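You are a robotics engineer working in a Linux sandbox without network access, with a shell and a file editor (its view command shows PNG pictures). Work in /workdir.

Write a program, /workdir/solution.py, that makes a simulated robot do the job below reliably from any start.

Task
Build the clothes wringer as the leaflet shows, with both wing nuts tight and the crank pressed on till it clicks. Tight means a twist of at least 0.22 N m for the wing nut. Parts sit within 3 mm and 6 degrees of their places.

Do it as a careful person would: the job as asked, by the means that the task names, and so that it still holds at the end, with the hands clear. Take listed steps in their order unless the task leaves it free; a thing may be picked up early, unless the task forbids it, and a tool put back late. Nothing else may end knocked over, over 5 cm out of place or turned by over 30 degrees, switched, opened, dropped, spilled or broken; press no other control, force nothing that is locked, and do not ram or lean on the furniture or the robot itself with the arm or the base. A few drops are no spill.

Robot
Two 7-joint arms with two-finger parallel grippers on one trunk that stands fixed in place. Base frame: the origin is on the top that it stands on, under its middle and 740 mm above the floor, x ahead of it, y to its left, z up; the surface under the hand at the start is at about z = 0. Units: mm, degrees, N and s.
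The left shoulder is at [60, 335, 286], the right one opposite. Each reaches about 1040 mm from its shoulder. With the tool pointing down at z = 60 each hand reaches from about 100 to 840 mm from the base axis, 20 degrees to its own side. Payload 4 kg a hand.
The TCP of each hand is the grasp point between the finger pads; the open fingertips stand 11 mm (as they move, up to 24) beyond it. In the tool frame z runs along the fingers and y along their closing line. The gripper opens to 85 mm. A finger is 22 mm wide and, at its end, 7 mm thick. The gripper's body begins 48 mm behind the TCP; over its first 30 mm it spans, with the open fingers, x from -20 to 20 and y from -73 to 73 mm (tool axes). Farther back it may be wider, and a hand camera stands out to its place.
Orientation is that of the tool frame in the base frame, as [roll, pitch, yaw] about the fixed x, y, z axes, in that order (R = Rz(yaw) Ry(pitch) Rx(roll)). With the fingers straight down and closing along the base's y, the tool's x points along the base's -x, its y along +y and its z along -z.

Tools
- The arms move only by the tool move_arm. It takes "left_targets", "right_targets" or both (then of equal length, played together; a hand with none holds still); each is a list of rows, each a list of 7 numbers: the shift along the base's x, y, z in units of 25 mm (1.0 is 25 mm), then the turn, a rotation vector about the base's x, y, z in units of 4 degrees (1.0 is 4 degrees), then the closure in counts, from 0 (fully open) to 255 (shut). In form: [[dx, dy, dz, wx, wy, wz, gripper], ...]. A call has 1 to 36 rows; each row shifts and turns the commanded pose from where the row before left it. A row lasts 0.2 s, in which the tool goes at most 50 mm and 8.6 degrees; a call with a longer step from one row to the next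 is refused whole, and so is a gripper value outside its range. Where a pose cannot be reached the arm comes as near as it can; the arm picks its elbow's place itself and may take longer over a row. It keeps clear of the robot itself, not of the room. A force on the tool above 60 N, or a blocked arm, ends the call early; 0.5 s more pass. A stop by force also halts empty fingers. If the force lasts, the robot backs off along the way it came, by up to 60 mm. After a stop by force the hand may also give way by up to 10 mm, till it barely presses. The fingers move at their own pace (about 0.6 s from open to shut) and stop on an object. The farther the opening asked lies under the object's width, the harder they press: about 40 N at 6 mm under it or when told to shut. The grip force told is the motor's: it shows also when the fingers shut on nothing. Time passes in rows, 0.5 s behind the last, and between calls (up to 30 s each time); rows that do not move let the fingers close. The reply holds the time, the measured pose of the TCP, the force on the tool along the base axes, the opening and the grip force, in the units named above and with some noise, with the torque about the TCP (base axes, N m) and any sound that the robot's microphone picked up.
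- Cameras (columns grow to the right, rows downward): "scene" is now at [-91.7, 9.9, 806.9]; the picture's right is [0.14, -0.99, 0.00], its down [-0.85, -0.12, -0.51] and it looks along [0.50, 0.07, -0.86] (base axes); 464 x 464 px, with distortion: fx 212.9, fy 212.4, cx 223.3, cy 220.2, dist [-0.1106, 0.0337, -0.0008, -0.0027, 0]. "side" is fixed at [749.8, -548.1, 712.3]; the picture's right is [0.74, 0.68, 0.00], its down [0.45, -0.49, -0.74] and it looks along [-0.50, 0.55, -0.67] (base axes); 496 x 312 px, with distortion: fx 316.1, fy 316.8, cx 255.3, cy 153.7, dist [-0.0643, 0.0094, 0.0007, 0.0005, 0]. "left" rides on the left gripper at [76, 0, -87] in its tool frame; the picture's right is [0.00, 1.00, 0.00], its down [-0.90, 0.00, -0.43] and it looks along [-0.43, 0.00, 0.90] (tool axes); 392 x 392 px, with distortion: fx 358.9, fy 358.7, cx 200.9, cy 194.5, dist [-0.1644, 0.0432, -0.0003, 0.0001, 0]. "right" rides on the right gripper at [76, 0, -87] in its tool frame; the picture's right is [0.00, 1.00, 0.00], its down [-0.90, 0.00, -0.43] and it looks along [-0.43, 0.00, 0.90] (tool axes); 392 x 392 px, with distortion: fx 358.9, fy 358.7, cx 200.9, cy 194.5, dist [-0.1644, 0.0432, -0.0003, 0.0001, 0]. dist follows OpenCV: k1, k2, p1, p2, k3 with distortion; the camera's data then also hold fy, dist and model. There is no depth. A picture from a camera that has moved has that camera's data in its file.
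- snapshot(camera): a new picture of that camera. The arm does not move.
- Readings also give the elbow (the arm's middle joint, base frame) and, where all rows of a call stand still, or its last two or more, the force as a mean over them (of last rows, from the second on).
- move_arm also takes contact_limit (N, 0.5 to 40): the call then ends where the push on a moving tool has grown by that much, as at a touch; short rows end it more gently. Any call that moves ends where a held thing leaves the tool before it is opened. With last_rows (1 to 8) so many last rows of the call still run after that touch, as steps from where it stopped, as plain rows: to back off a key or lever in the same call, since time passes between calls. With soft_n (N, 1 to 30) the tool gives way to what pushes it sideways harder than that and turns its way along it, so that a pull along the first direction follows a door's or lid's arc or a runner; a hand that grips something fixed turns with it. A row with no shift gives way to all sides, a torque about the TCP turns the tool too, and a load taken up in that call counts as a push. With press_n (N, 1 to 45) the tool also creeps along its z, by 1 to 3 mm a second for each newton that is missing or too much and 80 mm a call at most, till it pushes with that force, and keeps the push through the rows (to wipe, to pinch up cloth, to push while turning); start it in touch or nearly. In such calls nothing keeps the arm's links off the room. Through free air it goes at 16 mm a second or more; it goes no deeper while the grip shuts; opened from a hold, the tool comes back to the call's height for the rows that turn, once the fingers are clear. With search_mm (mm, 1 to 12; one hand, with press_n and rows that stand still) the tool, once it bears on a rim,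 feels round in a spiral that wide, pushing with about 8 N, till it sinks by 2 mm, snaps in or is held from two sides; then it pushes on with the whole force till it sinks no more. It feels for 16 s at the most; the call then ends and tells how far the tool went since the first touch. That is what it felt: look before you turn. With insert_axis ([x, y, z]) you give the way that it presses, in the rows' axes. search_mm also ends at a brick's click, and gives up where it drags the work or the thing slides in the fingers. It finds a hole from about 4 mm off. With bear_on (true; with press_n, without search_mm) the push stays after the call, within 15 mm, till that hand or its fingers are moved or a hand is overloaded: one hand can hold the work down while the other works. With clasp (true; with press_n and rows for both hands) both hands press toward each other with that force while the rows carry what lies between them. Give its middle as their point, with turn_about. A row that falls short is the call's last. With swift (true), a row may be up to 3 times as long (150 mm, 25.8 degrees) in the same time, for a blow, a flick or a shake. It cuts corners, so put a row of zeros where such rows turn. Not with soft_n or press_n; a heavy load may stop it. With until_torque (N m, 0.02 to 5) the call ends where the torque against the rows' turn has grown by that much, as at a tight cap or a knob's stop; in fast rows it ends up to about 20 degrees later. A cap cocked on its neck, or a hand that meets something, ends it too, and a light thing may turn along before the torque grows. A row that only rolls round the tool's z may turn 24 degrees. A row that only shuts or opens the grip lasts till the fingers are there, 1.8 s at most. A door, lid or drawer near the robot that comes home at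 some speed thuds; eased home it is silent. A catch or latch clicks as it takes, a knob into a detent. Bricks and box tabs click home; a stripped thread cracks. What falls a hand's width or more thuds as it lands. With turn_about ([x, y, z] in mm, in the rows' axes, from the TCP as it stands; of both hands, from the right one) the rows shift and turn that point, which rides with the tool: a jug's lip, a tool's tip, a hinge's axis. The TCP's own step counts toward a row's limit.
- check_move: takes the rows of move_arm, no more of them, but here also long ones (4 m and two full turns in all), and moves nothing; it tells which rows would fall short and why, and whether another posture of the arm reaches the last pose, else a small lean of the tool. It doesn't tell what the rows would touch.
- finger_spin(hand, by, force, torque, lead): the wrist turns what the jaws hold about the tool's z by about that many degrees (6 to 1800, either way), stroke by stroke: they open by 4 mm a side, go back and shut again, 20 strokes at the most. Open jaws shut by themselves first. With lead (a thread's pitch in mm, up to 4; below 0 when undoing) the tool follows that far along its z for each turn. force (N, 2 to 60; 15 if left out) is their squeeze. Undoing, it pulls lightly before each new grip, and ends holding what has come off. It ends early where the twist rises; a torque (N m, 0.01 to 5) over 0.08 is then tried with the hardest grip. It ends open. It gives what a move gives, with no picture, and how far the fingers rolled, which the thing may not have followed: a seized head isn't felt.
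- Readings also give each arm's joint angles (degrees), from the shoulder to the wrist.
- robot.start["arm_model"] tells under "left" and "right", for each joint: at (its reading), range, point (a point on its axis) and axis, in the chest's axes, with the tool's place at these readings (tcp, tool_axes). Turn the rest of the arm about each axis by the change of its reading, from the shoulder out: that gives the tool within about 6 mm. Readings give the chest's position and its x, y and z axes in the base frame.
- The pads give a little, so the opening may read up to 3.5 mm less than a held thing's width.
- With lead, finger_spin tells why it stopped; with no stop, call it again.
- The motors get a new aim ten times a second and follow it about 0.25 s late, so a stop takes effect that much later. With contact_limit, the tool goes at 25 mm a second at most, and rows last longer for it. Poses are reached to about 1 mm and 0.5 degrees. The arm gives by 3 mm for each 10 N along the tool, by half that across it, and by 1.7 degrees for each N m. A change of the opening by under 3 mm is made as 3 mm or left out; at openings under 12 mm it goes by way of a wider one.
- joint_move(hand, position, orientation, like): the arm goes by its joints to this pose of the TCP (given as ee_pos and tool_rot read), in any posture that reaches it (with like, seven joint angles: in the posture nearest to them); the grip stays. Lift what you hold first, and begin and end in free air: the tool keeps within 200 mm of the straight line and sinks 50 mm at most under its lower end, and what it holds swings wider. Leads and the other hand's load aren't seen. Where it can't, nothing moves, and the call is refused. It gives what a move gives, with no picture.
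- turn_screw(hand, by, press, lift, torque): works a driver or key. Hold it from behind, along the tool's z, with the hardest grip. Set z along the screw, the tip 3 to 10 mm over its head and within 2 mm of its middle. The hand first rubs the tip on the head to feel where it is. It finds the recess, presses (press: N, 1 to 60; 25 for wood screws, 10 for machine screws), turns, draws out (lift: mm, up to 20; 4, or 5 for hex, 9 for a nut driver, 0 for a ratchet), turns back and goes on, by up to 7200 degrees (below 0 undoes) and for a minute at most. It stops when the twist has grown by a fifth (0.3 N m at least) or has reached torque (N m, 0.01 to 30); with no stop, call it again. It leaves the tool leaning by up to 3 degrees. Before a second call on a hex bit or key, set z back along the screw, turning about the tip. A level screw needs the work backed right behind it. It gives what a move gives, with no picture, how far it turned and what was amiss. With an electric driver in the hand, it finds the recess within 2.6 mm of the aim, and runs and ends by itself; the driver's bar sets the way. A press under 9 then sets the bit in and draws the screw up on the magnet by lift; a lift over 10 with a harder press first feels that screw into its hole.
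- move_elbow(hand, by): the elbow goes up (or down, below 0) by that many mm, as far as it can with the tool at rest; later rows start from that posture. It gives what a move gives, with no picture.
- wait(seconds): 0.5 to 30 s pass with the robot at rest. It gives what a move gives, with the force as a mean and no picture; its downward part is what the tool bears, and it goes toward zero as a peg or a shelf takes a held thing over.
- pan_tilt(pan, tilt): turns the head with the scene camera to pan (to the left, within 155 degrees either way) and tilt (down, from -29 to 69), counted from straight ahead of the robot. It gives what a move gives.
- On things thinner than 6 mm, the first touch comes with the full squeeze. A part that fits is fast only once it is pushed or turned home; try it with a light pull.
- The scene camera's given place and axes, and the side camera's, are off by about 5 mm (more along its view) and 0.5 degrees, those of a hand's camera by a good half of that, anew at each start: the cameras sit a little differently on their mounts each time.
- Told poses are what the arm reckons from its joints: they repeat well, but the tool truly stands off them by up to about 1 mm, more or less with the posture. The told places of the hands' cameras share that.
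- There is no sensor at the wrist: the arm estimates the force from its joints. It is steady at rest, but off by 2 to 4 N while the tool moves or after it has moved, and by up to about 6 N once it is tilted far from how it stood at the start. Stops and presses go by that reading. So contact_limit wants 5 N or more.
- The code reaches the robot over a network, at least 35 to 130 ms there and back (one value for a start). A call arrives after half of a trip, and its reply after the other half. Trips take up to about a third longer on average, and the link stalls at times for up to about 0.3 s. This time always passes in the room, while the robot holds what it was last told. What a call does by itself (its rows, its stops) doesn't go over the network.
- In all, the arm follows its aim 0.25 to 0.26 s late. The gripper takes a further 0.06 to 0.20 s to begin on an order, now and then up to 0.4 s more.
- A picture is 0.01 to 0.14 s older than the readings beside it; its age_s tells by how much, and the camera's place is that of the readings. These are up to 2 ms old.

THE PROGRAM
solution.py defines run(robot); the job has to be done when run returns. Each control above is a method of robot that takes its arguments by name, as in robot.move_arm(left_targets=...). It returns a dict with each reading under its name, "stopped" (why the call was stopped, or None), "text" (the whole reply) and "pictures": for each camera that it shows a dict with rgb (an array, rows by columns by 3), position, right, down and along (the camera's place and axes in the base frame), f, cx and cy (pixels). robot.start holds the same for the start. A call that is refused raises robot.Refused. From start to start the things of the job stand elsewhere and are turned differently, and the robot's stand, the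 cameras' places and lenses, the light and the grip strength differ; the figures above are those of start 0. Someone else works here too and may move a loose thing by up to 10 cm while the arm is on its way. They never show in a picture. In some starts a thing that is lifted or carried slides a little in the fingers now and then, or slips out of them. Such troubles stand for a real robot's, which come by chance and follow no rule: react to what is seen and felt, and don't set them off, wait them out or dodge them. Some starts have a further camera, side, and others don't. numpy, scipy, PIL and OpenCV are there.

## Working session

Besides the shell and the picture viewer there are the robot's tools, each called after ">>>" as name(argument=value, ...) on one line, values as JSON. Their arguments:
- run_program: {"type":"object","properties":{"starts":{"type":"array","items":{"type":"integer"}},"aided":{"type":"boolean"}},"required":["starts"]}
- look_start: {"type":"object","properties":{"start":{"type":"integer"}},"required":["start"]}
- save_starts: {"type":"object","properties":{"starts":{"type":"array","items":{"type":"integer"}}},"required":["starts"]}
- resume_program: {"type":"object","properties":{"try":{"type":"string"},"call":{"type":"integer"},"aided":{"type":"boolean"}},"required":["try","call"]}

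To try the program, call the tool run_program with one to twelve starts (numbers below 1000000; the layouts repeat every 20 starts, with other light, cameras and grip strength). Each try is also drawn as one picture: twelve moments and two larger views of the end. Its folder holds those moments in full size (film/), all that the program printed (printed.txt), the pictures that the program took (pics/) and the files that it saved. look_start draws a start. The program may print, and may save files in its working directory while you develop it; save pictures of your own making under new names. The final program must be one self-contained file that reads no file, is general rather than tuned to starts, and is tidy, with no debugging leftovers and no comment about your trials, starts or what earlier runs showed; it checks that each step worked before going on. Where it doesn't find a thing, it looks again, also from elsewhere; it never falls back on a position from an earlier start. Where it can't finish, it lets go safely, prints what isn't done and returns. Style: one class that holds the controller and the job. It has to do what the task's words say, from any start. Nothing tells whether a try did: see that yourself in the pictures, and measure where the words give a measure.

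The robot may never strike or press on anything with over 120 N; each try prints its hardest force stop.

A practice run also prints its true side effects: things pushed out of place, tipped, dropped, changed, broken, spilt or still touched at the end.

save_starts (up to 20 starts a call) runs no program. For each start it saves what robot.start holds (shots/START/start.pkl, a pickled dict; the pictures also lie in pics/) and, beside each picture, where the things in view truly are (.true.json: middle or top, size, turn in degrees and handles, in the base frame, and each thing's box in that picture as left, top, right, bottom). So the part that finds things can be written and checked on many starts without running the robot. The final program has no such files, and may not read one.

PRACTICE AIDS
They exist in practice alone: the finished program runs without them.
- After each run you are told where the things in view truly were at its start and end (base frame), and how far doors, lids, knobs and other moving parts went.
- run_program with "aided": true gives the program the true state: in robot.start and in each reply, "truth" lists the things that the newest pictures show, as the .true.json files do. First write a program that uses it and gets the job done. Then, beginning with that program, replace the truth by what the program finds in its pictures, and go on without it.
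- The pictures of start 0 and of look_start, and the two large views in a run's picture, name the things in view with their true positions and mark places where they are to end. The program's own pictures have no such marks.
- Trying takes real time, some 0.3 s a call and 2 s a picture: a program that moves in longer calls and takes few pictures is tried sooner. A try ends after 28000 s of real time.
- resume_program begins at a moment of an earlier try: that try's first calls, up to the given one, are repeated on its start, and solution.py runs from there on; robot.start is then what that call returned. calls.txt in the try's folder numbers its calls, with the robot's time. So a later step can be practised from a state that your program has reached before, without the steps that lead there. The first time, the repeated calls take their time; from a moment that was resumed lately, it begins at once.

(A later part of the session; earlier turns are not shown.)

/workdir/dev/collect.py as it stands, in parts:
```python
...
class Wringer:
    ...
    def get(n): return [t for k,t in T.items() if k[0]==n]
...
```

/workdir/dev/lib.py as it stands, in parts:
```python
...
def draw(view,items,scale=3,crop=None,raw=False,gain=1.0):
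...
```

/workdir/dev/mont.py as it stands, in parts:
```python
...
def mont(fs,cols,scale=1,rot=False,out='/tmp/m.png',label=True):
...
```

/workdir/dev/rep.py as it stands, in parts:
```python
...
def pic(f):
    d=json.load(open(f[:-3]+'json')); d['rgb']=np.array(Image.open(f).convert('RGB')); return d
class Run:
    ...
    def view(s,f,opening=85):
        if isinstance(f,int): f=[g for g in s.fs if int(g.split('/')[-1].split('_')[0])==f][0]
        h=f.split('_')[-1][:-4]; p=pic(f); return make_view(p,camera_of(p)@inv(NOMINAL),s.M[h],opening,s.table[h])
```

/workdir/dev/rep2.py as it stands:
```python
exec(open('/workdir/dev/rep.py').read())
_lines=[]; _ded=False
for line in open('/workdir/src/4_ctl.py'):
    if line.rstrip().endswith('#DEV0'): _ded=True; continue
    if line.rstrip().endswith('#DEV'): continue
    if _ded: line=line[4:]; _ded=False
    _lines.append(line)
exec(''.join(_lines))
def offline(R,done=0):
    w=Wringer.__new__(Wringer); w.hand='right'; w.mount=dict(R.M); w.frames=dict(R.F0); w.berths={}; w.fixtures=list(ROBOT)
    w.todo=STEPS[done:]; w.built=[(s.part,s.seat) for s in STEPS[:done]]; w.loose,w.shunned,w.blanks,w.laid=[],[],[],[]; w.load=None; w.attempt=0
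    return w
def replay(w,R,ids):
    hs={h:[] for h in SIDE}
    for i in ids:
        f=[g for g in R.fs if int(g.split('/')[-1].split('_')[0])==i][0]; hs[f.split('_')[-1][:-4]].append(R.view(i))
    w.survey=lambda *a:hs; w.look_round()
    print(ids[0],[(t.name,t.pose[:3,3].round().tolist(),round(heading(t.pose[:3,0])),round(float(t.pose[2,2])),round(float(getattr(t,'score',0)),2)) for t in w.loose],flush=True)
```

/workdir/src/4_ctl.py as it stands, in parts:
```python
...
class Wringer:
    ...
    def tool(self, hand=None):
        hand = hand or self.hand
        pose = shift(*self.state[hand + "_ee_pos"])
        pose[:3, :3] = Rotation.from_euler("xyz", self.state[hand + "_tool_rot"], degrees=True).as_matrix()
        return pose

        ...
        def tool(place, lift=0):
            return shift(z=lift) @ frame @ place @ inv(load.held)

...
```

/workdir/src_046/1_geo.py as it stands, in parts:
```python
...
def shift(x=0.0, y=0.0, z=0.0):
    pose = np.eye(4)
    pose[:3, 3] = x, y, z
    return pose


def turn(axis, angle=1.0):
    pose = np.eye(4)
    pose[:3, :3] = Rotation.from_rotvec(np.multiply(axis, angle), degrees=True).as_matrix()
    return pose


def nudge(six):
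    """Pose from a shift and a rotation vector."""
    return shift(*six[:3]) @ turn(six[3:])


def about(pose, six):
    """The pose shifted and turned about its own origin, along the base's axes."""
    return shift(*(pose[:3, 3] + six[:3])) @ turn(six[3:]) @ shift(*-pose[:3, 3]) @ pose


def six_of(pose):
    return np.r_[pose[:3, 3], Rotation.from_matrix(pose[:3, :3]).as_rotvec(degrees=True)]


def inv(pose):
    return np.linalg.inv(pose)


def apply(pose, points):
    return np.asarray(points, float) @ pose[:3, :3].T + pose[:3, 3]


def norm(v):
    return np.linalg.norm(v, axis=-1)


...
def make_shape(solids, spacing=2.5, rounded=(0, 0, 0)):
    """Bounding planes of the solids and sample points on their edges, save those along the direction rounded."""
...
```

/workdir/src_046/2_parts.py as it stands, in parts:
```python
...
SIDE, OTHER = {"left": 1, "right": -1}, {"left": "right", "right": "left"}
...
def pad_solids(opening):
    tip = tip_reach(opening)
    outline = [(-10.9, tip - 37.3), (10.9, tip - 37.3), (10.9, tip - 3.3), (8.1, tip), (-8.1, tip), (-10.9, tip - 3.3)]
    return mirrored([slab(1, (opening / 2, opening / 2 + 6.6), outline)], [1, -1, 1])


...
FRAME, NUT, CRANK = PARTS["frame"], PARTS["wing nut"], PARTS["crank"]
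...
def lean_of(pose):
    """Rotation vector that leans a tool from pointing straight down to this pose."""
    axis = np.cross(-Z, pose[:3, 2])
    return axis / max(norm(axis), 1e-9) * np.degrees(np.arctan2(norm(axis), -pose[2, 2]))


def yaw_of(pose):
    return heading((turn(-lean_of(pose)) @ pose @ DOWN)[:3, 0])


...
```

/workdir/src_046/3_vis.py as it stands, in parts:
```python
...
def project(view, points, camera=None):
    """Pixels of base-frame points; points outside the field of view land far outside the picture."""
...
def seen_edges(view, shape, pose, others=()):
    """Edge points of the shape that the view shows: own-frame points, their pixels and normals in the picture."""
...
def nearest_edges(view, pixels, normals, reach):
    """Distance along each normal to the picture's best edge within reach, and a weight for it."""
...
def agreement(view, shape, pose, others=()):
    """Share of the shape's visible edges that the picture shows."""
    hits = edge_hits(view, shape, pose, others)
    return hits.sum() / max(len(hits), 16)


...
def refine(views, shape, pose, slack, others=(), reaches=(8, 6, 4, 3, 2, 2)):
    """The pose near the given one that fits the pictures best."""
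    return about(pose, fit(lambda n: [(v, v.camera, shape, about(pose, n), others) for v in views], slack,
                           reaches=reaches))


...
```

View /tmp/m.png

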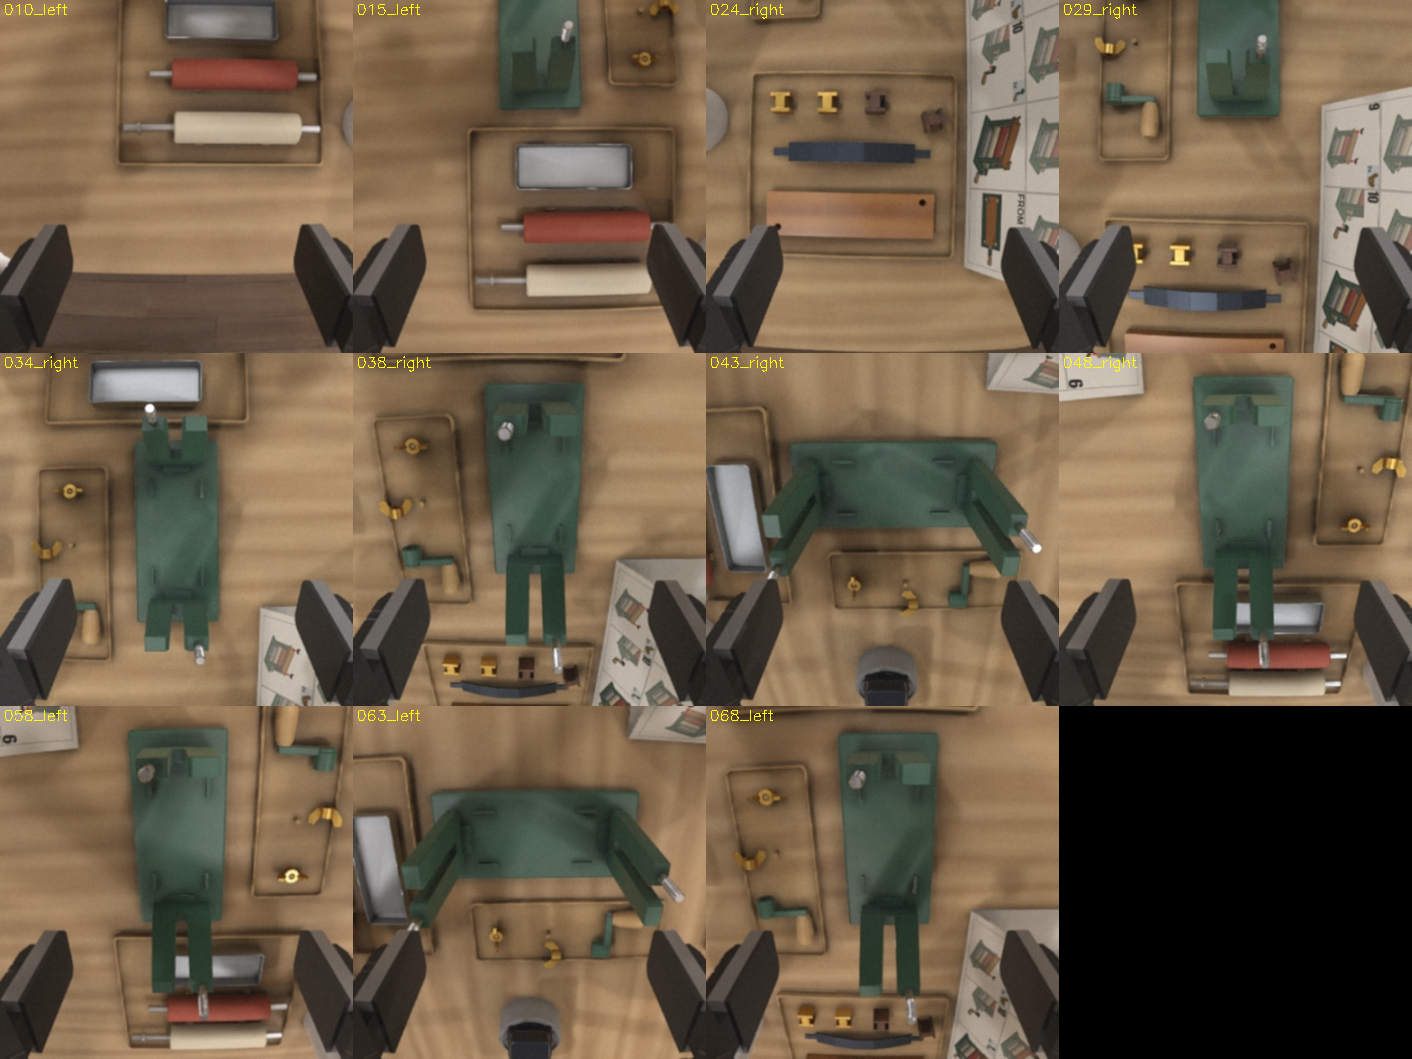

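```bash
cd /workdir; cat > dev/t_510.py <<'E'
exec(open('/workdir/dev/rep2.py').read())
np.set_printoptions(suppress=True,precision=2,linewidth=160)
R=Run('046_start510', shift(323,-7,0)@turn(Z,-90))
ims=[]
for i in (38,43,48,371,373,379):
    v=R.view(i); print(i,round(agreement(v,FRAME,R.F0['right']),2), v.focal, v.centre, v.dist, pic(R.D+f'{i:03d}_right.png').get('age_s'))
    ims.append(draw(v,[(FRAME,R.F0['right'],()),(make_shape(pad_solids(85.2)),v.tool,())],scale=2)[::-1,::-1])
mont(ims,3,0.7)
E
OMP_NUM_THREADS=1 python3 dev/t_510.py; cat runs/046_start510/pics/000_right.json; cat runs/046_start510/pics/038_right.json
```

```text
38 0.83 [358.9 358.7] [200.9 194.5] [-0.16  0.04 -0.    0.    0.  ] 0.045
43 0.75 [358.9 358.7] [200.9 194.5] [-0.16  0.04 -0.    0.    0.  ] 0.036
48 0.8 [358.9 358.7] [200.9 194.5] [-0.16  0.04 -0.    0.    0.  ] 0.038
371 0.51 [358.9 358.7] [200.9 194.5] [-0.16  0.04 -0.    0.    0.  ] 0.017
373 0.41 [358.9 358.7] [200.9 194.5] [-0.16  0.04 -0.    0.    0.  ] 0.026
379 0.25 [358.9 358.7] [200.9 194.5] [-0.16  0.04 -0.    0.    0.  ] 0.028
{"position": [434.2, -513.6, 366.6], "right": [0.0046, 1.0, 0.0036], "down": [0.9052, -0.0057, 0.4248], "along": [0.4249, 0.0013, -0.9052], "f": 358.9, "cx": 200.9, "cy": 194.5, "fy": 358.7, "dist": [-0.1644, 0.0432, -0.0003, 0.0001, 0], "model": "radial", "age_s": 0.043}{"position": [323.5, 117.3, 387.4], "right": [1.0, -0.0009, 0.0037], "down": [-0.0024, -0.9035, 0.4285], "along": [0.003, -0.4285, -0.9035], "f": 358.9, "cx": 200.9, "cy": 194.5, "fy": 358.7, "dist": [-0.1644, 0.0432, -0.0003, 0.0001, 0], "model": "radial", "age_s": 0.045}
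```

View /tmp/m.png

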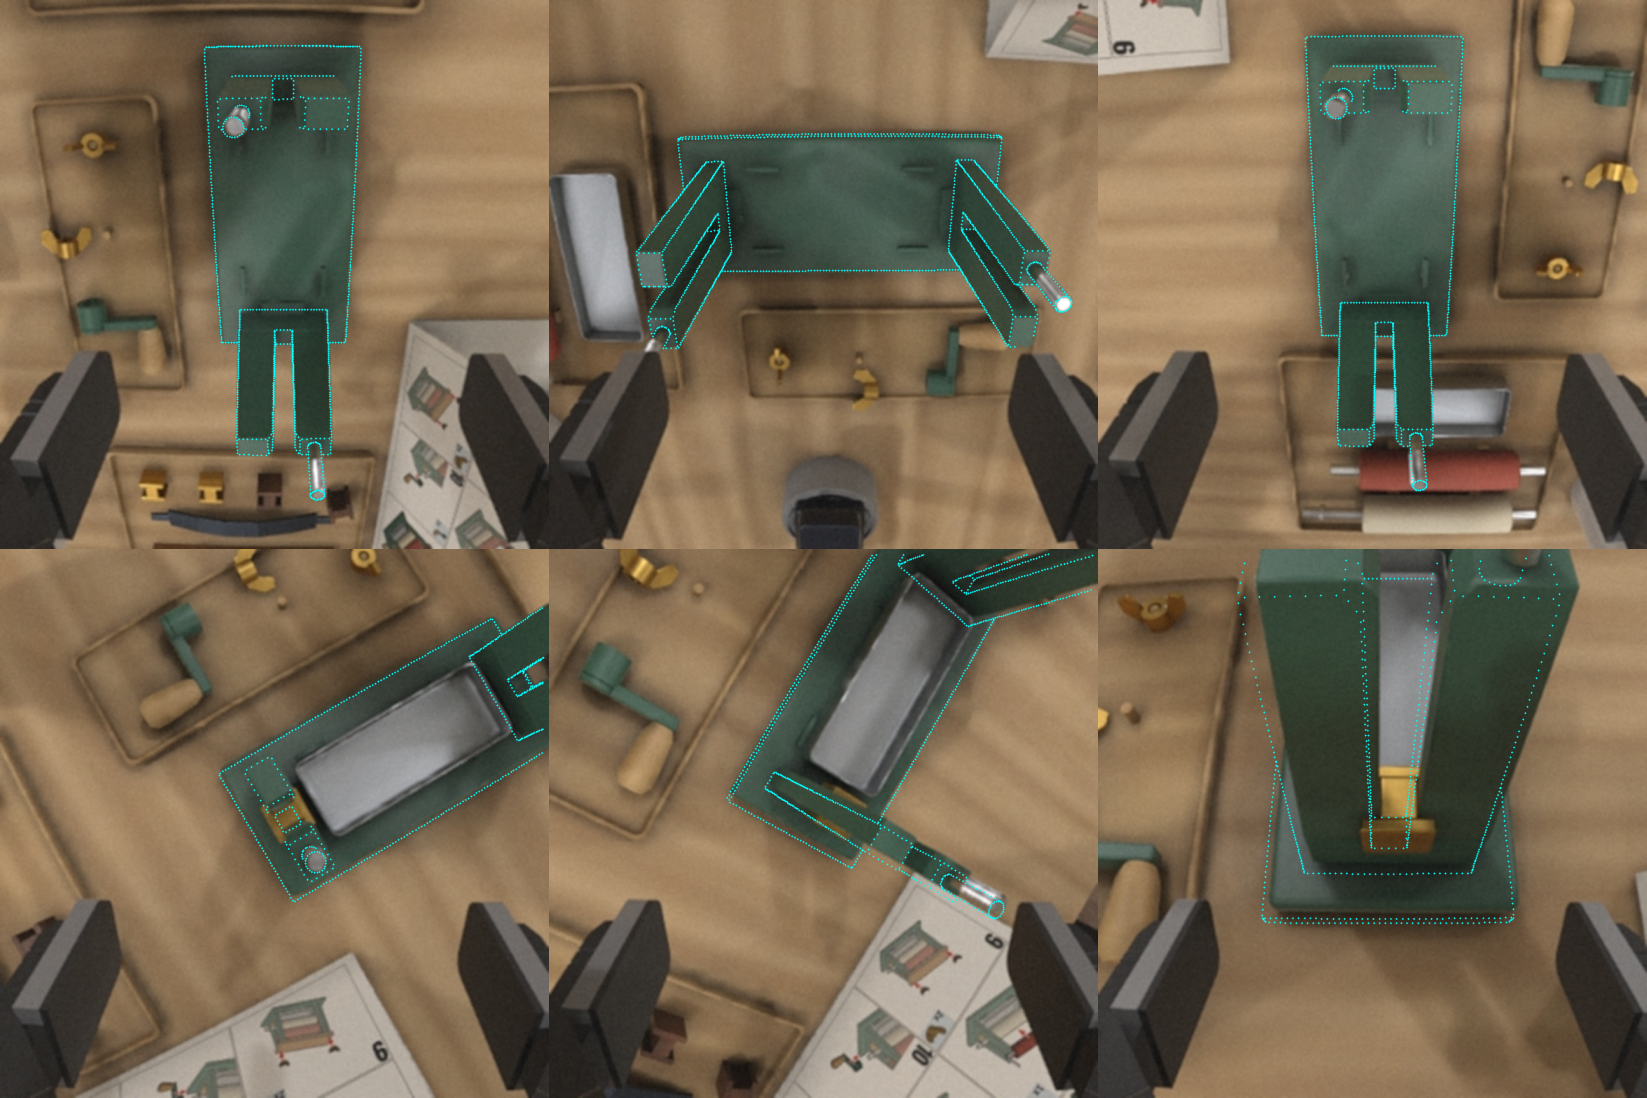

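```bash
cd /workdir; cat > dev/t_510.py <<'E'
exec(open('/workdir/dev/rep2.py').read())
np.set_printoptions(suppress=True,precision=1,linewidth=200)
R=Run('046_start510', shift(323,-7,0)@turn(Z,-90))
for i in (34,38,43,48,86,202,207,228,230,232,371,373,379,396,417,422,427,505,510,515,554,559,564,612,614,616,1122,1124,1129,1281,1283,1285):
    v=R.view(i); F=R.F0['right']
    G=refine([v],FRAME,F,[4,4,4,.5,.5,1],(),reaches=(16,12,8,6,4,3,2,2))
    H=refine([v],FRAME,F,[4,4,.01,.01,.01,1],(),reaches=(16,12,8,6,4,3,2,2))
    c=apply(inv(v.tool),F[:3,3])
    print(i,v.tool[:3,3],round(yaw_of(v.tool)),lean_of(v.tool)[:2],'ag',round(agreement(v,FRAME,F),2),round(agreement(v,FRAME,G),2),(G-F)[:3,3],six_of(G@inv(F))[3:],round(agreement(v,FRAME,H),2),(H-F)[:3,3],six_of(H@inv(F))[5].round(2))
E
OMP_NUM_THREADS=1 python3 dev/t_510.py; sed -n 360,385p runs/046_start510/calls.txt
```

```text
34 [329.9 -31.  329.5] -90 [25.4 -0. ] ag 0.56 0.85 [-1.7  2.9  1.3] [0.2 0.5 0.2] 0.78 [-0.6  2.8  0. ] 0.17
38 [323.8  41.5 300.2] -90 [ 0.1 -0.2] ag 0.83 0.88 [-0.4  0.   0.2] [-0.2  0.3 -0.1] 0.81 [-0.   0.1  0. ] 0.05
43 [368.8  -3.8 300.9] 180 [ 0. -0.] ag 0.75 0.79 [-0.3 -0.2  1.2] [-0.1  0.2 -0. ] 0.75 [-0.1 -0.1  0. ] -0.07
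48 [323.4 -49.1 301. ] 90 [-0.2  0.1] ag 0.8 0.85 [-0.8 -0.7  0.6] [-0.2  0.4 -0. ] 0.8 [ 0.1 -0.3  0. ] 0.03
86 [228.3 194.4 136.6] 180 [  0.1 -10.1] ag 0.57 0.72 [ 1.6 -2.7  1.4] [ 0.  0. -0.] 0.69 [ 1.6 -3.3  0. ] 0.06
202 [ 329.7 -230.9  328.6] -90 [25.1  0.2] ag 0.52 0.86 [-0.4  4.5  3.9] [0.3 0.3 0.4] 0.76 [-0.3  4.6  0. ] 0.71
207 [329.6 -31.5 328.9] -90 [24.9 -0.3] ag 0.61 0.85 [-1.6  2.7  1.6] [0.1 0.5 0.1] 0.81 [-0.4  2.5  0. ] 0.1
228 [322.1 -38.9 193.7] -90 [25.  0.] ag 0.61 0.82 [-0.2  2.6  1. ] [0.1 0.5 0.1] 0.73 [0.5 2.6 0. ] 0.1
230 [386.   -7.5 183.6] -95 [15.4 20.7] ag 0.51 0.79 [-0.4  1.2  0.9] [-0.   0.5  0. ] 0.69 [0.3 1.5 0. ] 0.21
232 [291.6  26.3 191. ] -88 [ 3.6 -9.8] ag 0.45 0.8 [1.1 0.1 0.3] [-0.1  0.1 -0.1] 0.78 [1.2 0.3 0. ] -0.09
371 [ 350.6 -119.   273.2] -30 [12.6 21.9] ag 0.51 0.86 [-2.   1.2  1.9] [ 0.1  0.5 -0.4] 0.78 [-1.7  1.4  0. ] -0.45
373 [ 250.1 -131.   260.9] -55 [ 21.8 -10.4] ag 0.41 0.77 [-2.2  4.8  2.6] [ 0.5  0.4 -0.3] 0.72 [-0.8  3.6  0. ] 0.12
379 [ 322.2 -161.9  112.9] -90 [49.   0.1] ag 0.25 0.72 [3.6 4.4 3.4] [ 0.9  0.1 -0.4] 0.6 [2.5 1.8 0. ] 0.41
396 [330.2 -31.3 329.5] -90 [25.2  0.2] ag 0.29 0.79 [-2.6  2.9  1.6] [ 0.2  0.5 -0.3] 0.7 [-1.5  2.8  0. ] -0.27
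417 [ 350.7 -115.7  272.9] -30 [12.4 21.7] ag 0.44 0.8 [-2.1  1.4  1.6] [ 0.   0.4 -0.4] 0.74 [-1.9  1.6  0. ] -0.49
422 [ 297.9 -126.7  203. ] 2 [10.   3.6] ag 0.35 0.8 [-1.3  1.7  1. ] [ 0.3  0.5 -0.3] 0.67 [-0.4  1.2  0. ] 0.02
427 [ 335.  -156.9  115.2] -92 [46.9  9.5] ag 0.28 0.77 [1.8 3.9 3.2] [ 0.8  0.4 -0.5] 0.61 [1.3 2.8 0. ] 0.17
505 [ 349.9 -115.2  273.7] -30 [12.8 21.8] ag 0.46 0.82 [-1.9  1.6  1.4] [ 0.   0.3 -0.4] 0.8 [-1.6  1.7  0. ] -0.44
510 [ 298.6 -126.5  202.5] 2 [10.   3.3] ag 0.34 0.78 [-2.2  1.3  2.1] [ 0.3  0.4 -0.2] 0.67 [-1.1  0.7  0. ] -0.11
515 [ 334.5 -157.3  114.9] -93 [46.6  9.2] ag 0.22 0.71 [2.4 3.5 2.8] [ 0.6  0.3 -0.5] 0.56 [1.9 2.7 0. ] 0.03
554 [ 345.8 -117.6  273.3] -30 [12.8 21.6] ag 0.4 0.83 [-2.3  1.3  1.7] [ 0.1  0.4 -0.4] 0.76 [-2.   1.4  0. ] -0.37
559 [ 296.  -173.6  185.8] -55 [39.4 -0.9] ag 0.26 0.76 [1.5 5.2 3.8] [ 0.8  0.4 -0.3] 0.58 [2.2 3.8 0. ] -0.33
564 [ 355.9 -146.9  114.4] -62 [37.5 30.1] ag 0.28 0.72 [-0.3  2.4  1.8] [0.2 0.3 0.1] 0.64 [-0.1  2.   0. ] 0.37
612 [ 348.5 -116.8  273.1] -30 [12.5 21.6] ag 0.41 0.81 [-2.1  1.3  1.7] [ 0.   0.4 -0.4] 0.78 [-1.8  1.5  0. ] -0.39
614 [ 322.1 -183.6  182.2] -56 [44.5  7.8] ag 0.42 0.7 [1.1 4.4 3.8] [ 0.7  0.3 -0.3] 0.59 [1.9 3.7 0. ] -0.14
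616 [ 392.3 -142.5  181.1] -64 [28.8 34.7] ag 0.28 0.74 [-0.5  2.   4.1] [ 0.3  0.4 -0.3] 0.66 [-2.1  1.8  0. ] -0.24
1122 [348.3  72.7 273.6] -30 [12.4 21.6] ag 0.42 0.83 [-2.6  0.2  0.8] [-0.1  0.4 -0.4] 0.76 [-2.4  0.3  0. ] -0.51
1124 [361.1  46.7 116. ] -63 [34.2 32.4] ag 0.3 0.76 [-0.7  1.8  1.4] [ 0.2  0.5 -0.4] 0.64 [-0.3  2.   0. ] -0.08
1129 [317.6  21.4 191. ] -25 [32.3 10.9] ag 0.15 0.81 [-2.   2.8  1.1] [ 0.3  0.6 -0.3] 0.63 [-1.6  3.1  0. ] -1.12
1281 [321.6 -44.1 285.2] -90 [25.3  0. ] ag 0.34 0.71 [-2.4  2.2  1.6] [-0.   0.6 -0.4] 0.59 [-1.1  2.5  0. ] -0.38
1283 [391.3 -44.5 269.9] -95 [25.8 22.7] ag 0.36 0.59 [-1.1  0.8  1.5] [ 0.   0.2 -0.4] 0.52 [-1.   0.6  0. ] -0.4
1285 [ 320.3 -110.9  257.6] -90 [49.  -0.2] ag 0.51 0.67 [-1.   4.5  3.7] [ 0.5  0.4 -0.3] 0.57 [-0.7  4.2  0. ] -0.62
360 696.0 s move_elbow
361 697.0 s move_arm
362 697.0 s snapshot
363 699.0 s move_arm
364 699.9 s move_elbow
365 700.8 s move_arm
366 700.9 s snapshot
367 726.4 s move_arm
368 729.0 s move_arm
369 729.9 s move_elbow
370 730.8 s move_arm
371 734.2 s move_arm
372 735.1 s move_elbow
373 736.0 s move_arm
374 736.1 s snapshot
375 737.3 s move_arm
376 739.4 s move_arm
377 740.3 s move_elbow
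378 744.6 s move_arm
379 744.6 s snapshot
380 746.4 s move_arm
381 750.6 s move_arm
382 751.4 s move_elbow
383 759.2 s move_arm
384 759.3 s snapshot
385 764.5 s move_arm
```

```bash
cd /workdir; cat > dev/t_510b.py <<'E'
exec(open('/workdir/dev/rep2.py').read())
np.set_printoptions(suppress=True,precision=2,linewidth=200)
R=Run('046_start510', shift(323,-7,0)@turn(Z,-90))
ids=(34,38,43,48,202,207,228,230,232,371,373,379,417,422,427,554,559,564,614,616,1122,1124,1129)
vs=[R.view(i) for i in ids]; F=R.F0['right']; M=R.M['right']
f0=vs[0].focal.copy()
# per-view camera poses by the frame alone
Gs=[]
for v in vs:
    G=refine([v],FRAME,F,[5,5,5,1,1,1.5],(),reaches=(16,12,8,6,4,3,2,2)); Gs.append(G)
marks=[]
for v,G in zip(vs,Gs):
    pts,px,nn=seen_edges(v,FRAME,G,()); off,w=nearest_edges(v,px,nn,2); k=w>0.3
    marks.append((pts[k],(px+off[:,None]*nn)[k],nn[k]))
from scipy.optimize import least_squares
def res(n,sel=None):
    out=[]
    for j,(v,(pts,fo,nn)) in enumerate(zip(vs,marks)):
        v.focal=f0*(1+n[12]/100)
        Fp=about(F,n[6:12]+(np.r_[n[13:15],0,0,0,n[15]] if ids[j]>300 else 0))
        out.append(((project(v,apply(Fp,pts),v.tool@NOMINAL@nudge(n[:6]))-fo)*nn).sum(1))
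    return out
for name,free in (('mount+xyyaw',[0,1,2,3,4,5,6,7,11]),('+moved',[0,1,2,3,4,5,6,7,11,13,14,15]),('+z',[0,1,2,3,4,5,6,7,8,11,13,14,15]),('+f',[0,1,2,3,4,5,6,7,11,12,13,14,15]),('+tilt',[0,1,2,3,4,5,6,7,8,9,10,11,13,14,15]),('all',list(range(16)))):
    def full(x):
        n=np.zeros(16); n[free]=x; return n
    s=least_squares(lambda x:np.concatenate(res(full(x))),np.zeros(len(free)),loss='soft_l1')
    n=full(s.x); print(name,'mount',n[:6],'frame',n[6:12],'f%',n[12].round(2),'moved',n[13:]); print('   ',np.array([np.sqrt((r**2).mean()) for r in res(n)]).round(1))
E
OMP_NUM_THREADS=1 python3 dev/t_510b.py; grep -h '"f"' runs/046_start5*/pics/000_right.json | grep -o '"f": [0-9.]*' | sort | uniq -c;  grep -oh '"f": [0-9.]*' runs/046_start5*/pics/000_scene.json | sort | uniq -c
```

```text
mount+xyyaw mount [-4.12 -0.28  1.83 -0.29  0.22 -0.63] frame [-0.33  0.61  0.    0.    0.    0.33] f% 0.0 moved [0. 0. 0.]
    [0.9 1.5 1.5 1.2 1.4 0.8 0.9 1.2 1.9 1.1 2.2 4.1 1.1 1.3 3.  1.1 3.2 2.3 2.7 2.6 1.2 1.1 1.4]
+moved mount [-3.43 -0.18  1.94 -0.36  0.15 -0.65] frame [-0.28 -0.    0.    0.    0.    0.46] f% 0.0 moved [ 0.61  0.97 -0.23]
    [0.8 1.5 1.9 1.4 1.4 0.8 1.  1.  1.9 1.1 1.8 3.8 1.1 1.1 2.2 1.1 2.8 2.3 2.4 2.8 1.3 1.3 1.2]
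+z mount [-4.15  0.3  -1.55 -0.44  0.21 -0.58] frame [-0.46  0.07  4.21  0.    0.    0.34] f% 0.0 moved [ 1.06 -0.43 -0.29]
    [0.9 1.2 1.4 1.4 0.9 0.8 0.8 1.7 1.4 0.8 2.8 2.4 0.8 1.3 1.3 0.9 2.  1.4 1.7 1.7 1.  1.6 1.1]
+f mount [-3.29 -0.56  4.16 -0.45  0.12 -0.65] frame [-0.25 -0.09  0.    0.    0.    0.45] f% -0.98 moved [ 0.6   1.11 -0.23]
    [0.9 1.4 1.9 1.5 1.5 0.9 1.1 1.  1.8 1.2 1.9 3.8 1.1 1.1 2.1 1.2 2.7 2.2 2.3 2.7 1.4 1.2 1.1]
+tilt mount [-4.26  0.55 -1.44 -0.38  0.23 -0.59] frame [-0.46  0.32  4.26  0.15 -0.    0.34] f% 0.0 moved [ 1.01 -0.47 -0.29]
    [0.9 1.2 1.3 1.4 1.  0.8 0.8 1.7 1.5 0.8 2.8 2.4 0.8 1.2 1.3 0.9 2.  1.3 1.6 1.6 0.9 1.8 1.1]
all mount [-4.28  0.62 -1.89 -0.36  0.24 -0.58] frame [-0.47  0.31  4.31  0.13  0.    0.34] f% 0.18 moved [ 1.02 -0.5  -0.29]
    [0.9 1.2 1.3 1.4 1.  0.8 0.8 1.7 1.5 0.7 2.8 2.3 0.7 1.2 1.3 0.9 2.  1.3 1.6 1.6 0.9 1.8 1.1]
     12 "f": 358.9
      1 "f": 214.8
      1 "f": 214.9
      1 "f": 220.3
      1 "f": 231.5
      1 "f": 234.1
      1 "f": 235.6
      1 "f": 241.9
      1 "f": 247.3
      1 "f": 248.6
      1 "f": 255.0
      1 "f": 262.0
      1 "f": 277.8
```

```bash
cd /workdir; cut -c1-24 dev/e046.txt; cat > dev/t_lean.py <<'E'
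exec(open('/workdir/dev/rep2.py').read())
np.set_printoptions(suppress=True,precision=1,linewidth=200)
for line in open('dev/e046.txt').read().splitlines()[int(sys.argv[1])::2]:
    s,rest=line.split(':'); fx,fy,yaw=map(float,rest.split(';')[0].split())
    R=Run('046_start'+s, shift(fx,fy,0)@turn(Z,yaw))
    print(s,'mounts',*[six_of(inv(NOMINAL)@R.M[h]).round(2) for h in SIDE],'frames',*[six_of(R.F0[h])[[0,1,5]] for h in SIDE],(fx,fy,yaw))
    rows=[]
    for f in R.fs[11:50]:
        v=R.view(f); h=f.split('_')[-1][:-4]; F=R.F0[h]
        pads=make_shape(pad_solids(85.2))
        if agreement(SimpleNamespace(**{**vars(v),'blockers':[]}),pads,v.tool)<0.35: continue
        if len(seen_edges(v,FRAME,F)[0])<400: continue
        G=refine([v],FRAME,F,[4,4,4,.5,.5,1],(),reaches=(16,12,8,6,4,3,2,2))
        pts=seen_edges(v,FRAME,G)[0]
        d=norm(project(v,apply(G,pts))-project(v,apply(F,pts))).mean()
        rows.append(f'{f.split("/")[-1][:5]} L{norm(lean_of(v.tool)):.0f} {agreement(v,FRAME,F):.2f}>{agreement(v,FRAME,G):.2f} {d:.1f}px')
    print('   ',' | '.join(rows),flush=True)
E
(OMP_NUM_THREADS=1 python3 dev/t_lean.py 0 > /tmp/l0.txt 2>&1 &  OMP_NUM_THREADS=1 python3 dev/t_lean.py 1 > /tmp/l1.txt 2>&1; wait); cat /tmp/l0.txt /tmp/l1.txt
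```

```text
502: 393 76 -78; 393 77 
504: 343 -82 -96; 345 -8
505: 349 118 -92; 349 11
506: 326 52 -86; 326 50 
508: 331 -4 -82; 332 -5 
509: 319 -60 -80; 320 -6
510: 323 -7 -90; 323 -6 
511: 336 -50 -90; 336 -5
513: 397 105 -100; 397 1
515: 389 1 95; 390 2 26 
517: 368 -40 -85; 368 -3
527: 371 28 -85; 372 28 
502 mounts [-1.8 -0.8 -4.5 -0.3  0.1 -0.2] [-0.4  2.1 -1.6  0.2 -0.1 -0.1] frames [392.7  77.2 -78.1] [393.5  77.  -78. ] (393.0, 76.0, -78.0)
    075_l L1 0.68>0.89 0.9px | 117_l L25 0.78>0.80 0.6px | 119_l L28 0.76>0.79 1.0px | 121_l L8 0.84>0.89 1.2px | 136_l L25 0.86>0.90 0.6px | 149_r L25 0.54>0.78 1.7px | 153_r L25 0.71>0.90 1.2px | 163_l L25 0.78>0.78 1.8px | 165_l L36 0.63>0.85 1.2px | 167_l L3 0.72>0.77 1.7px | 169_l L25 0.80>0.82 0.7px | 171_l L36 0.65>0.81 1.3px | 173_l L3 0.76>0.78 1.2px | 176_l L8 0.92>0.92 0.7px | 204_l L25 0.76>0.80 1.0px | 206_l L36 0.69>0.83 1.1px | 208_l L3 0.74>0.79 1.4px
505 mounts [-2.1  0.6  4.9 -0.3  0.1  0.2] [ 1.3 -2.2 -3.  -0.1 -0.1  0.2] frames [348.4 116.6 -92.1] [348.4 116.8 -91.9] (349.0, 118.0, -92.0)
    076_l L1 0.68>0.85 1.5px | 119_l L25 0.75>0.76 0.6px | 121_l L34 0.76>0.76 0.8px | 123_l L1 0.83>0.89 0.7px | 138_l L25 0.86>0.87 0.3px | 155_r L25 0.81>0.88 0.9px | 165_l L25 0.77>0.78 0.4px | 167_l L32 0.86>0.87 0.4px | 169_l L10 0.73>0.68 3.1px | 171_l L25 0.76>0.79 0.5px | 173_l L32 0.84>0.86 0.5px | 175_l L10 0.78>0.87 1.4px | 181_l L3 0.70>0.84 4.9px | 209_l L25 0.78>0.79 0.4px | 211_l L32 0.84>0.89 1.1px | 213_l L9 0.78>0.80 1.2px
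508 mounts [-0.1  0.5  2.6  0.   0.1  0. ] [ 0.8  1.6  1.9 -0.1 -0.1 -0.1] frames [331.2  -4.5 -82.2] [330.7  -4.3 -82.2] (331.0, -4.0, -82.0)
    111_r L25 0.73>0.77 0.8px | 115_r L25 0.82>0.84 0.7px | 129_l L25 0.79>0.83 0.5px | 139_r L25 0.81>0.81 0.4px | 141_r L23 0.78>0.78 0.7px | 143_r L14 0.78>0.81 0.6px | 259_l L25 0.82>0.82 0.2px | 261_l L23 0.77>0.77 0.6px | 263_l L13 0.80>0.88 1.1px
510 mounts [-1.   0.9  2.9 -0.1  0.1  0. ] [-1.8 -0.1  1.6  0.  -0.2 -0.3] frames [325.   -5.8 -89.3] [322.7  -7.3 -89.6] (323.0, -7.0, -90.0)
    073_l L1 0.55>0.83 1.2px | 202_r L25 0.52>0.86 5.1px | 207_r L25 0.61>0.85 2.7px | 219_l L25 0.49>0.81 2.0px | 228_r L25 0.61>0.82 3.6px | 230_r L26 0.51>0.79 1.9px | 232_r L10 0.45>0.80 2.2px | 241_l L25 0.49>0.71 3.2px | 245_l L47 0.48>0.83 3.9px
513 mounts [-1.7 -3.2 -2.8 -0.2  0.3  0. ] [ 1.8  0.1 -2.2  0.2  0.1  0. ] frames [ 396.4  104.7 -100. ] [396.7 105.4 -99.9] (397.0, 105.0, -100.0)
    116_l L25 0.77>0.76 0.6px | 118_l L31 0.74>0.79 1.2px | 121_l L4 0.83>0.86 0.8px | 199_l L25 0.81>0.85 0.8px | 201_l L20 0.79>0.78 1.0px | 207_l L37 0.68>0.79 0.9px | 268_l L25 0.78>0.78 0.6px | 270_l L20 0.79>0.80 0.5px | 276_l L49 0.56>0.70 1.3px
517 mounts [-0.2 -0.7  2.2  0.1  0.1  0.2] [ 1.2 -0.5  3.   0.   0.   0.1] frames [367.2 -40.3 -84.8] [367.  -39.9 -84.8] (368.0, -40.0, -85.0)
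    131_r L25 0.76>0.83 0.7px | 133_r L32 0.68>0.76 1.2px | 135_r L2 0.83>0.84 0.6px | 178_r L25 0.80>0.83 0.7px | 183_r L25 0.72>0.80 0.9px | 195_l L25 0.75>0.81 0.7px | 210_r L1 0.77>0.71 1.8px | 215_r L13 0.71>0.73 0.6px | 276_l L47 0.78>0.86 0.9px | 281_l L42 0.73>0.76 0.9px
504 mounts [ 2.5 -1.  -0.9 -0.1  0.2  0.2] [-1.4  0.7 -2.9 -0.1  0.1  0.1] frames [343.1 -81.5 -96.3] [343.6 -81.7 -96.3] (343.0, -82.0, -96.0)
    123_r L25 0.76>0.76 0.7px | 125_r L36 0.75>0.78 1.0px | 127_r L3 0.85>0.89 0.5px | 186_r L3 0.79>0.80 0.4px | 192_r L10 0.65>0.78 1.3px | 256_l L15 0.77>0.75 0.7px | 258_l L48 0.80>0.81 0.4px
506 mounts [ 2.6 -0.6 -0.9  0.1  0.4  0.1] [-0.4  0.5  5.7  0.1  0.2  0.2] frames [327.2  51.6 -85.6] [325.9  52.3 -85.3] (326.0, 52.0, -86.0)
    115_l L25 0.81>0.81 0.4px | 117_l L35 0.77>0.77 0.8px | 120_l L2 0.83>0.88 0.9px | 180_l L25 0.83>0.86 0.8px | 182_l L2 0.79>0.82 0.8px | 188_l L33 0.72>0.80 1.2px | 254_l L43 0.77>0.78 0.6px | 256_l L49 0.57>0.69 1.4px
509 mounts [ 1.   0.4  3.2 -0.1 -0.1 -0.1] [ 1.6  1.  -8.   0.   0.5  0.1] frames [319.3 -60.1 -80.4] [319.8 -59.8 -80.4] (319.0, -60.0, -80.0)
    115_r L25 0.81>0.85 0.4px | 119_r L25 0.78>0.83 1.1px | 132_l L25 0.79>0.83 0.9px | 142_r L25 0.76>0.86 1.6px | 144_r L33 0.47>0.79 1.6px | 146_r L2 0.71>0.84 2.1px | 194_l L25 0.77>0.79 0.5px | 197_l L36 0.85>0.85 0.2px | 199_l L14 0.74>0.81 1.0px | 260_r L25 0.67>0.87 1.5px | 265_r L31 0.66>0.64 2.7px | 270_r L49 0.31>0.73 3.8px
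511 mounts [ 1.7  1.   0.8 -0.  -0.2  0.1] [ 3.4  1.5 -7.2 -0.  -0.  -0. ] frames [336.  -50.5 -89.5] [335.2 -50.6 -89.4] (336.0, -50.0, -90.0)
    118_r L25 0.70>0.76 1.3px | 120_r L34 0.55>0.76 2.1px | 122_r L1 0.84>0.88 0.6px | 180_r L25 0.77>0.80 0.9px | 182_r L24 0.82>0.82 0.8px | 187_r L12 0.68>0.80 1.3px | 246_l L25 0.80>0.80 0.5px | 248_l L34 0.77>0.81 0.7px | 254_l L42 0.73>0.73 1.9px
515 mounts [ 0.4 -0.1  4.4 -0.  -0.   0.1] [-0.7 -0.5 -2.  -0.2  0.2  0. ] frames [389.    1.4  94.8] [389.3   0.9  94.7] (389.0, 1.0, 95.0)
    120_r L25 0.83>0.80 0.5px | 122_r L33 0.72>0.77 0.8px | 124_r L2 0.86>0.89 0.6px | 189_r L11 0.77>0.73 0.9px | 191_r L41 0.80>0.79 0.5px | 249_l L15 0.71>0.74 1.4px | 254_l L36 0.37>0.76 3.1px
527 mounts [-2.3 -1.4 -3.5 -0.1  0.   0.1] [-2.  -2.   2.  -0.1 -0.2 -0. ] frames [370.8  27.6 -84.6] [371.2  26.7 -84.7] (371.0, 28.0, -85.0)
    124_r L25 0.78>0.79 1.0px | 126_r L32 0.71>0.76 1.0px | 128_r L2 0.85>0.87 0.3px | 195_r L10 0.80>0.68 3.3px | 201_r L41 0.74>0.78 0.7px | 255_l L25 0.81>0.83 0.4px | 258_l L15 0.73>0.67 3.6px | 260_l L36 0.44>0.73 2.2px
```

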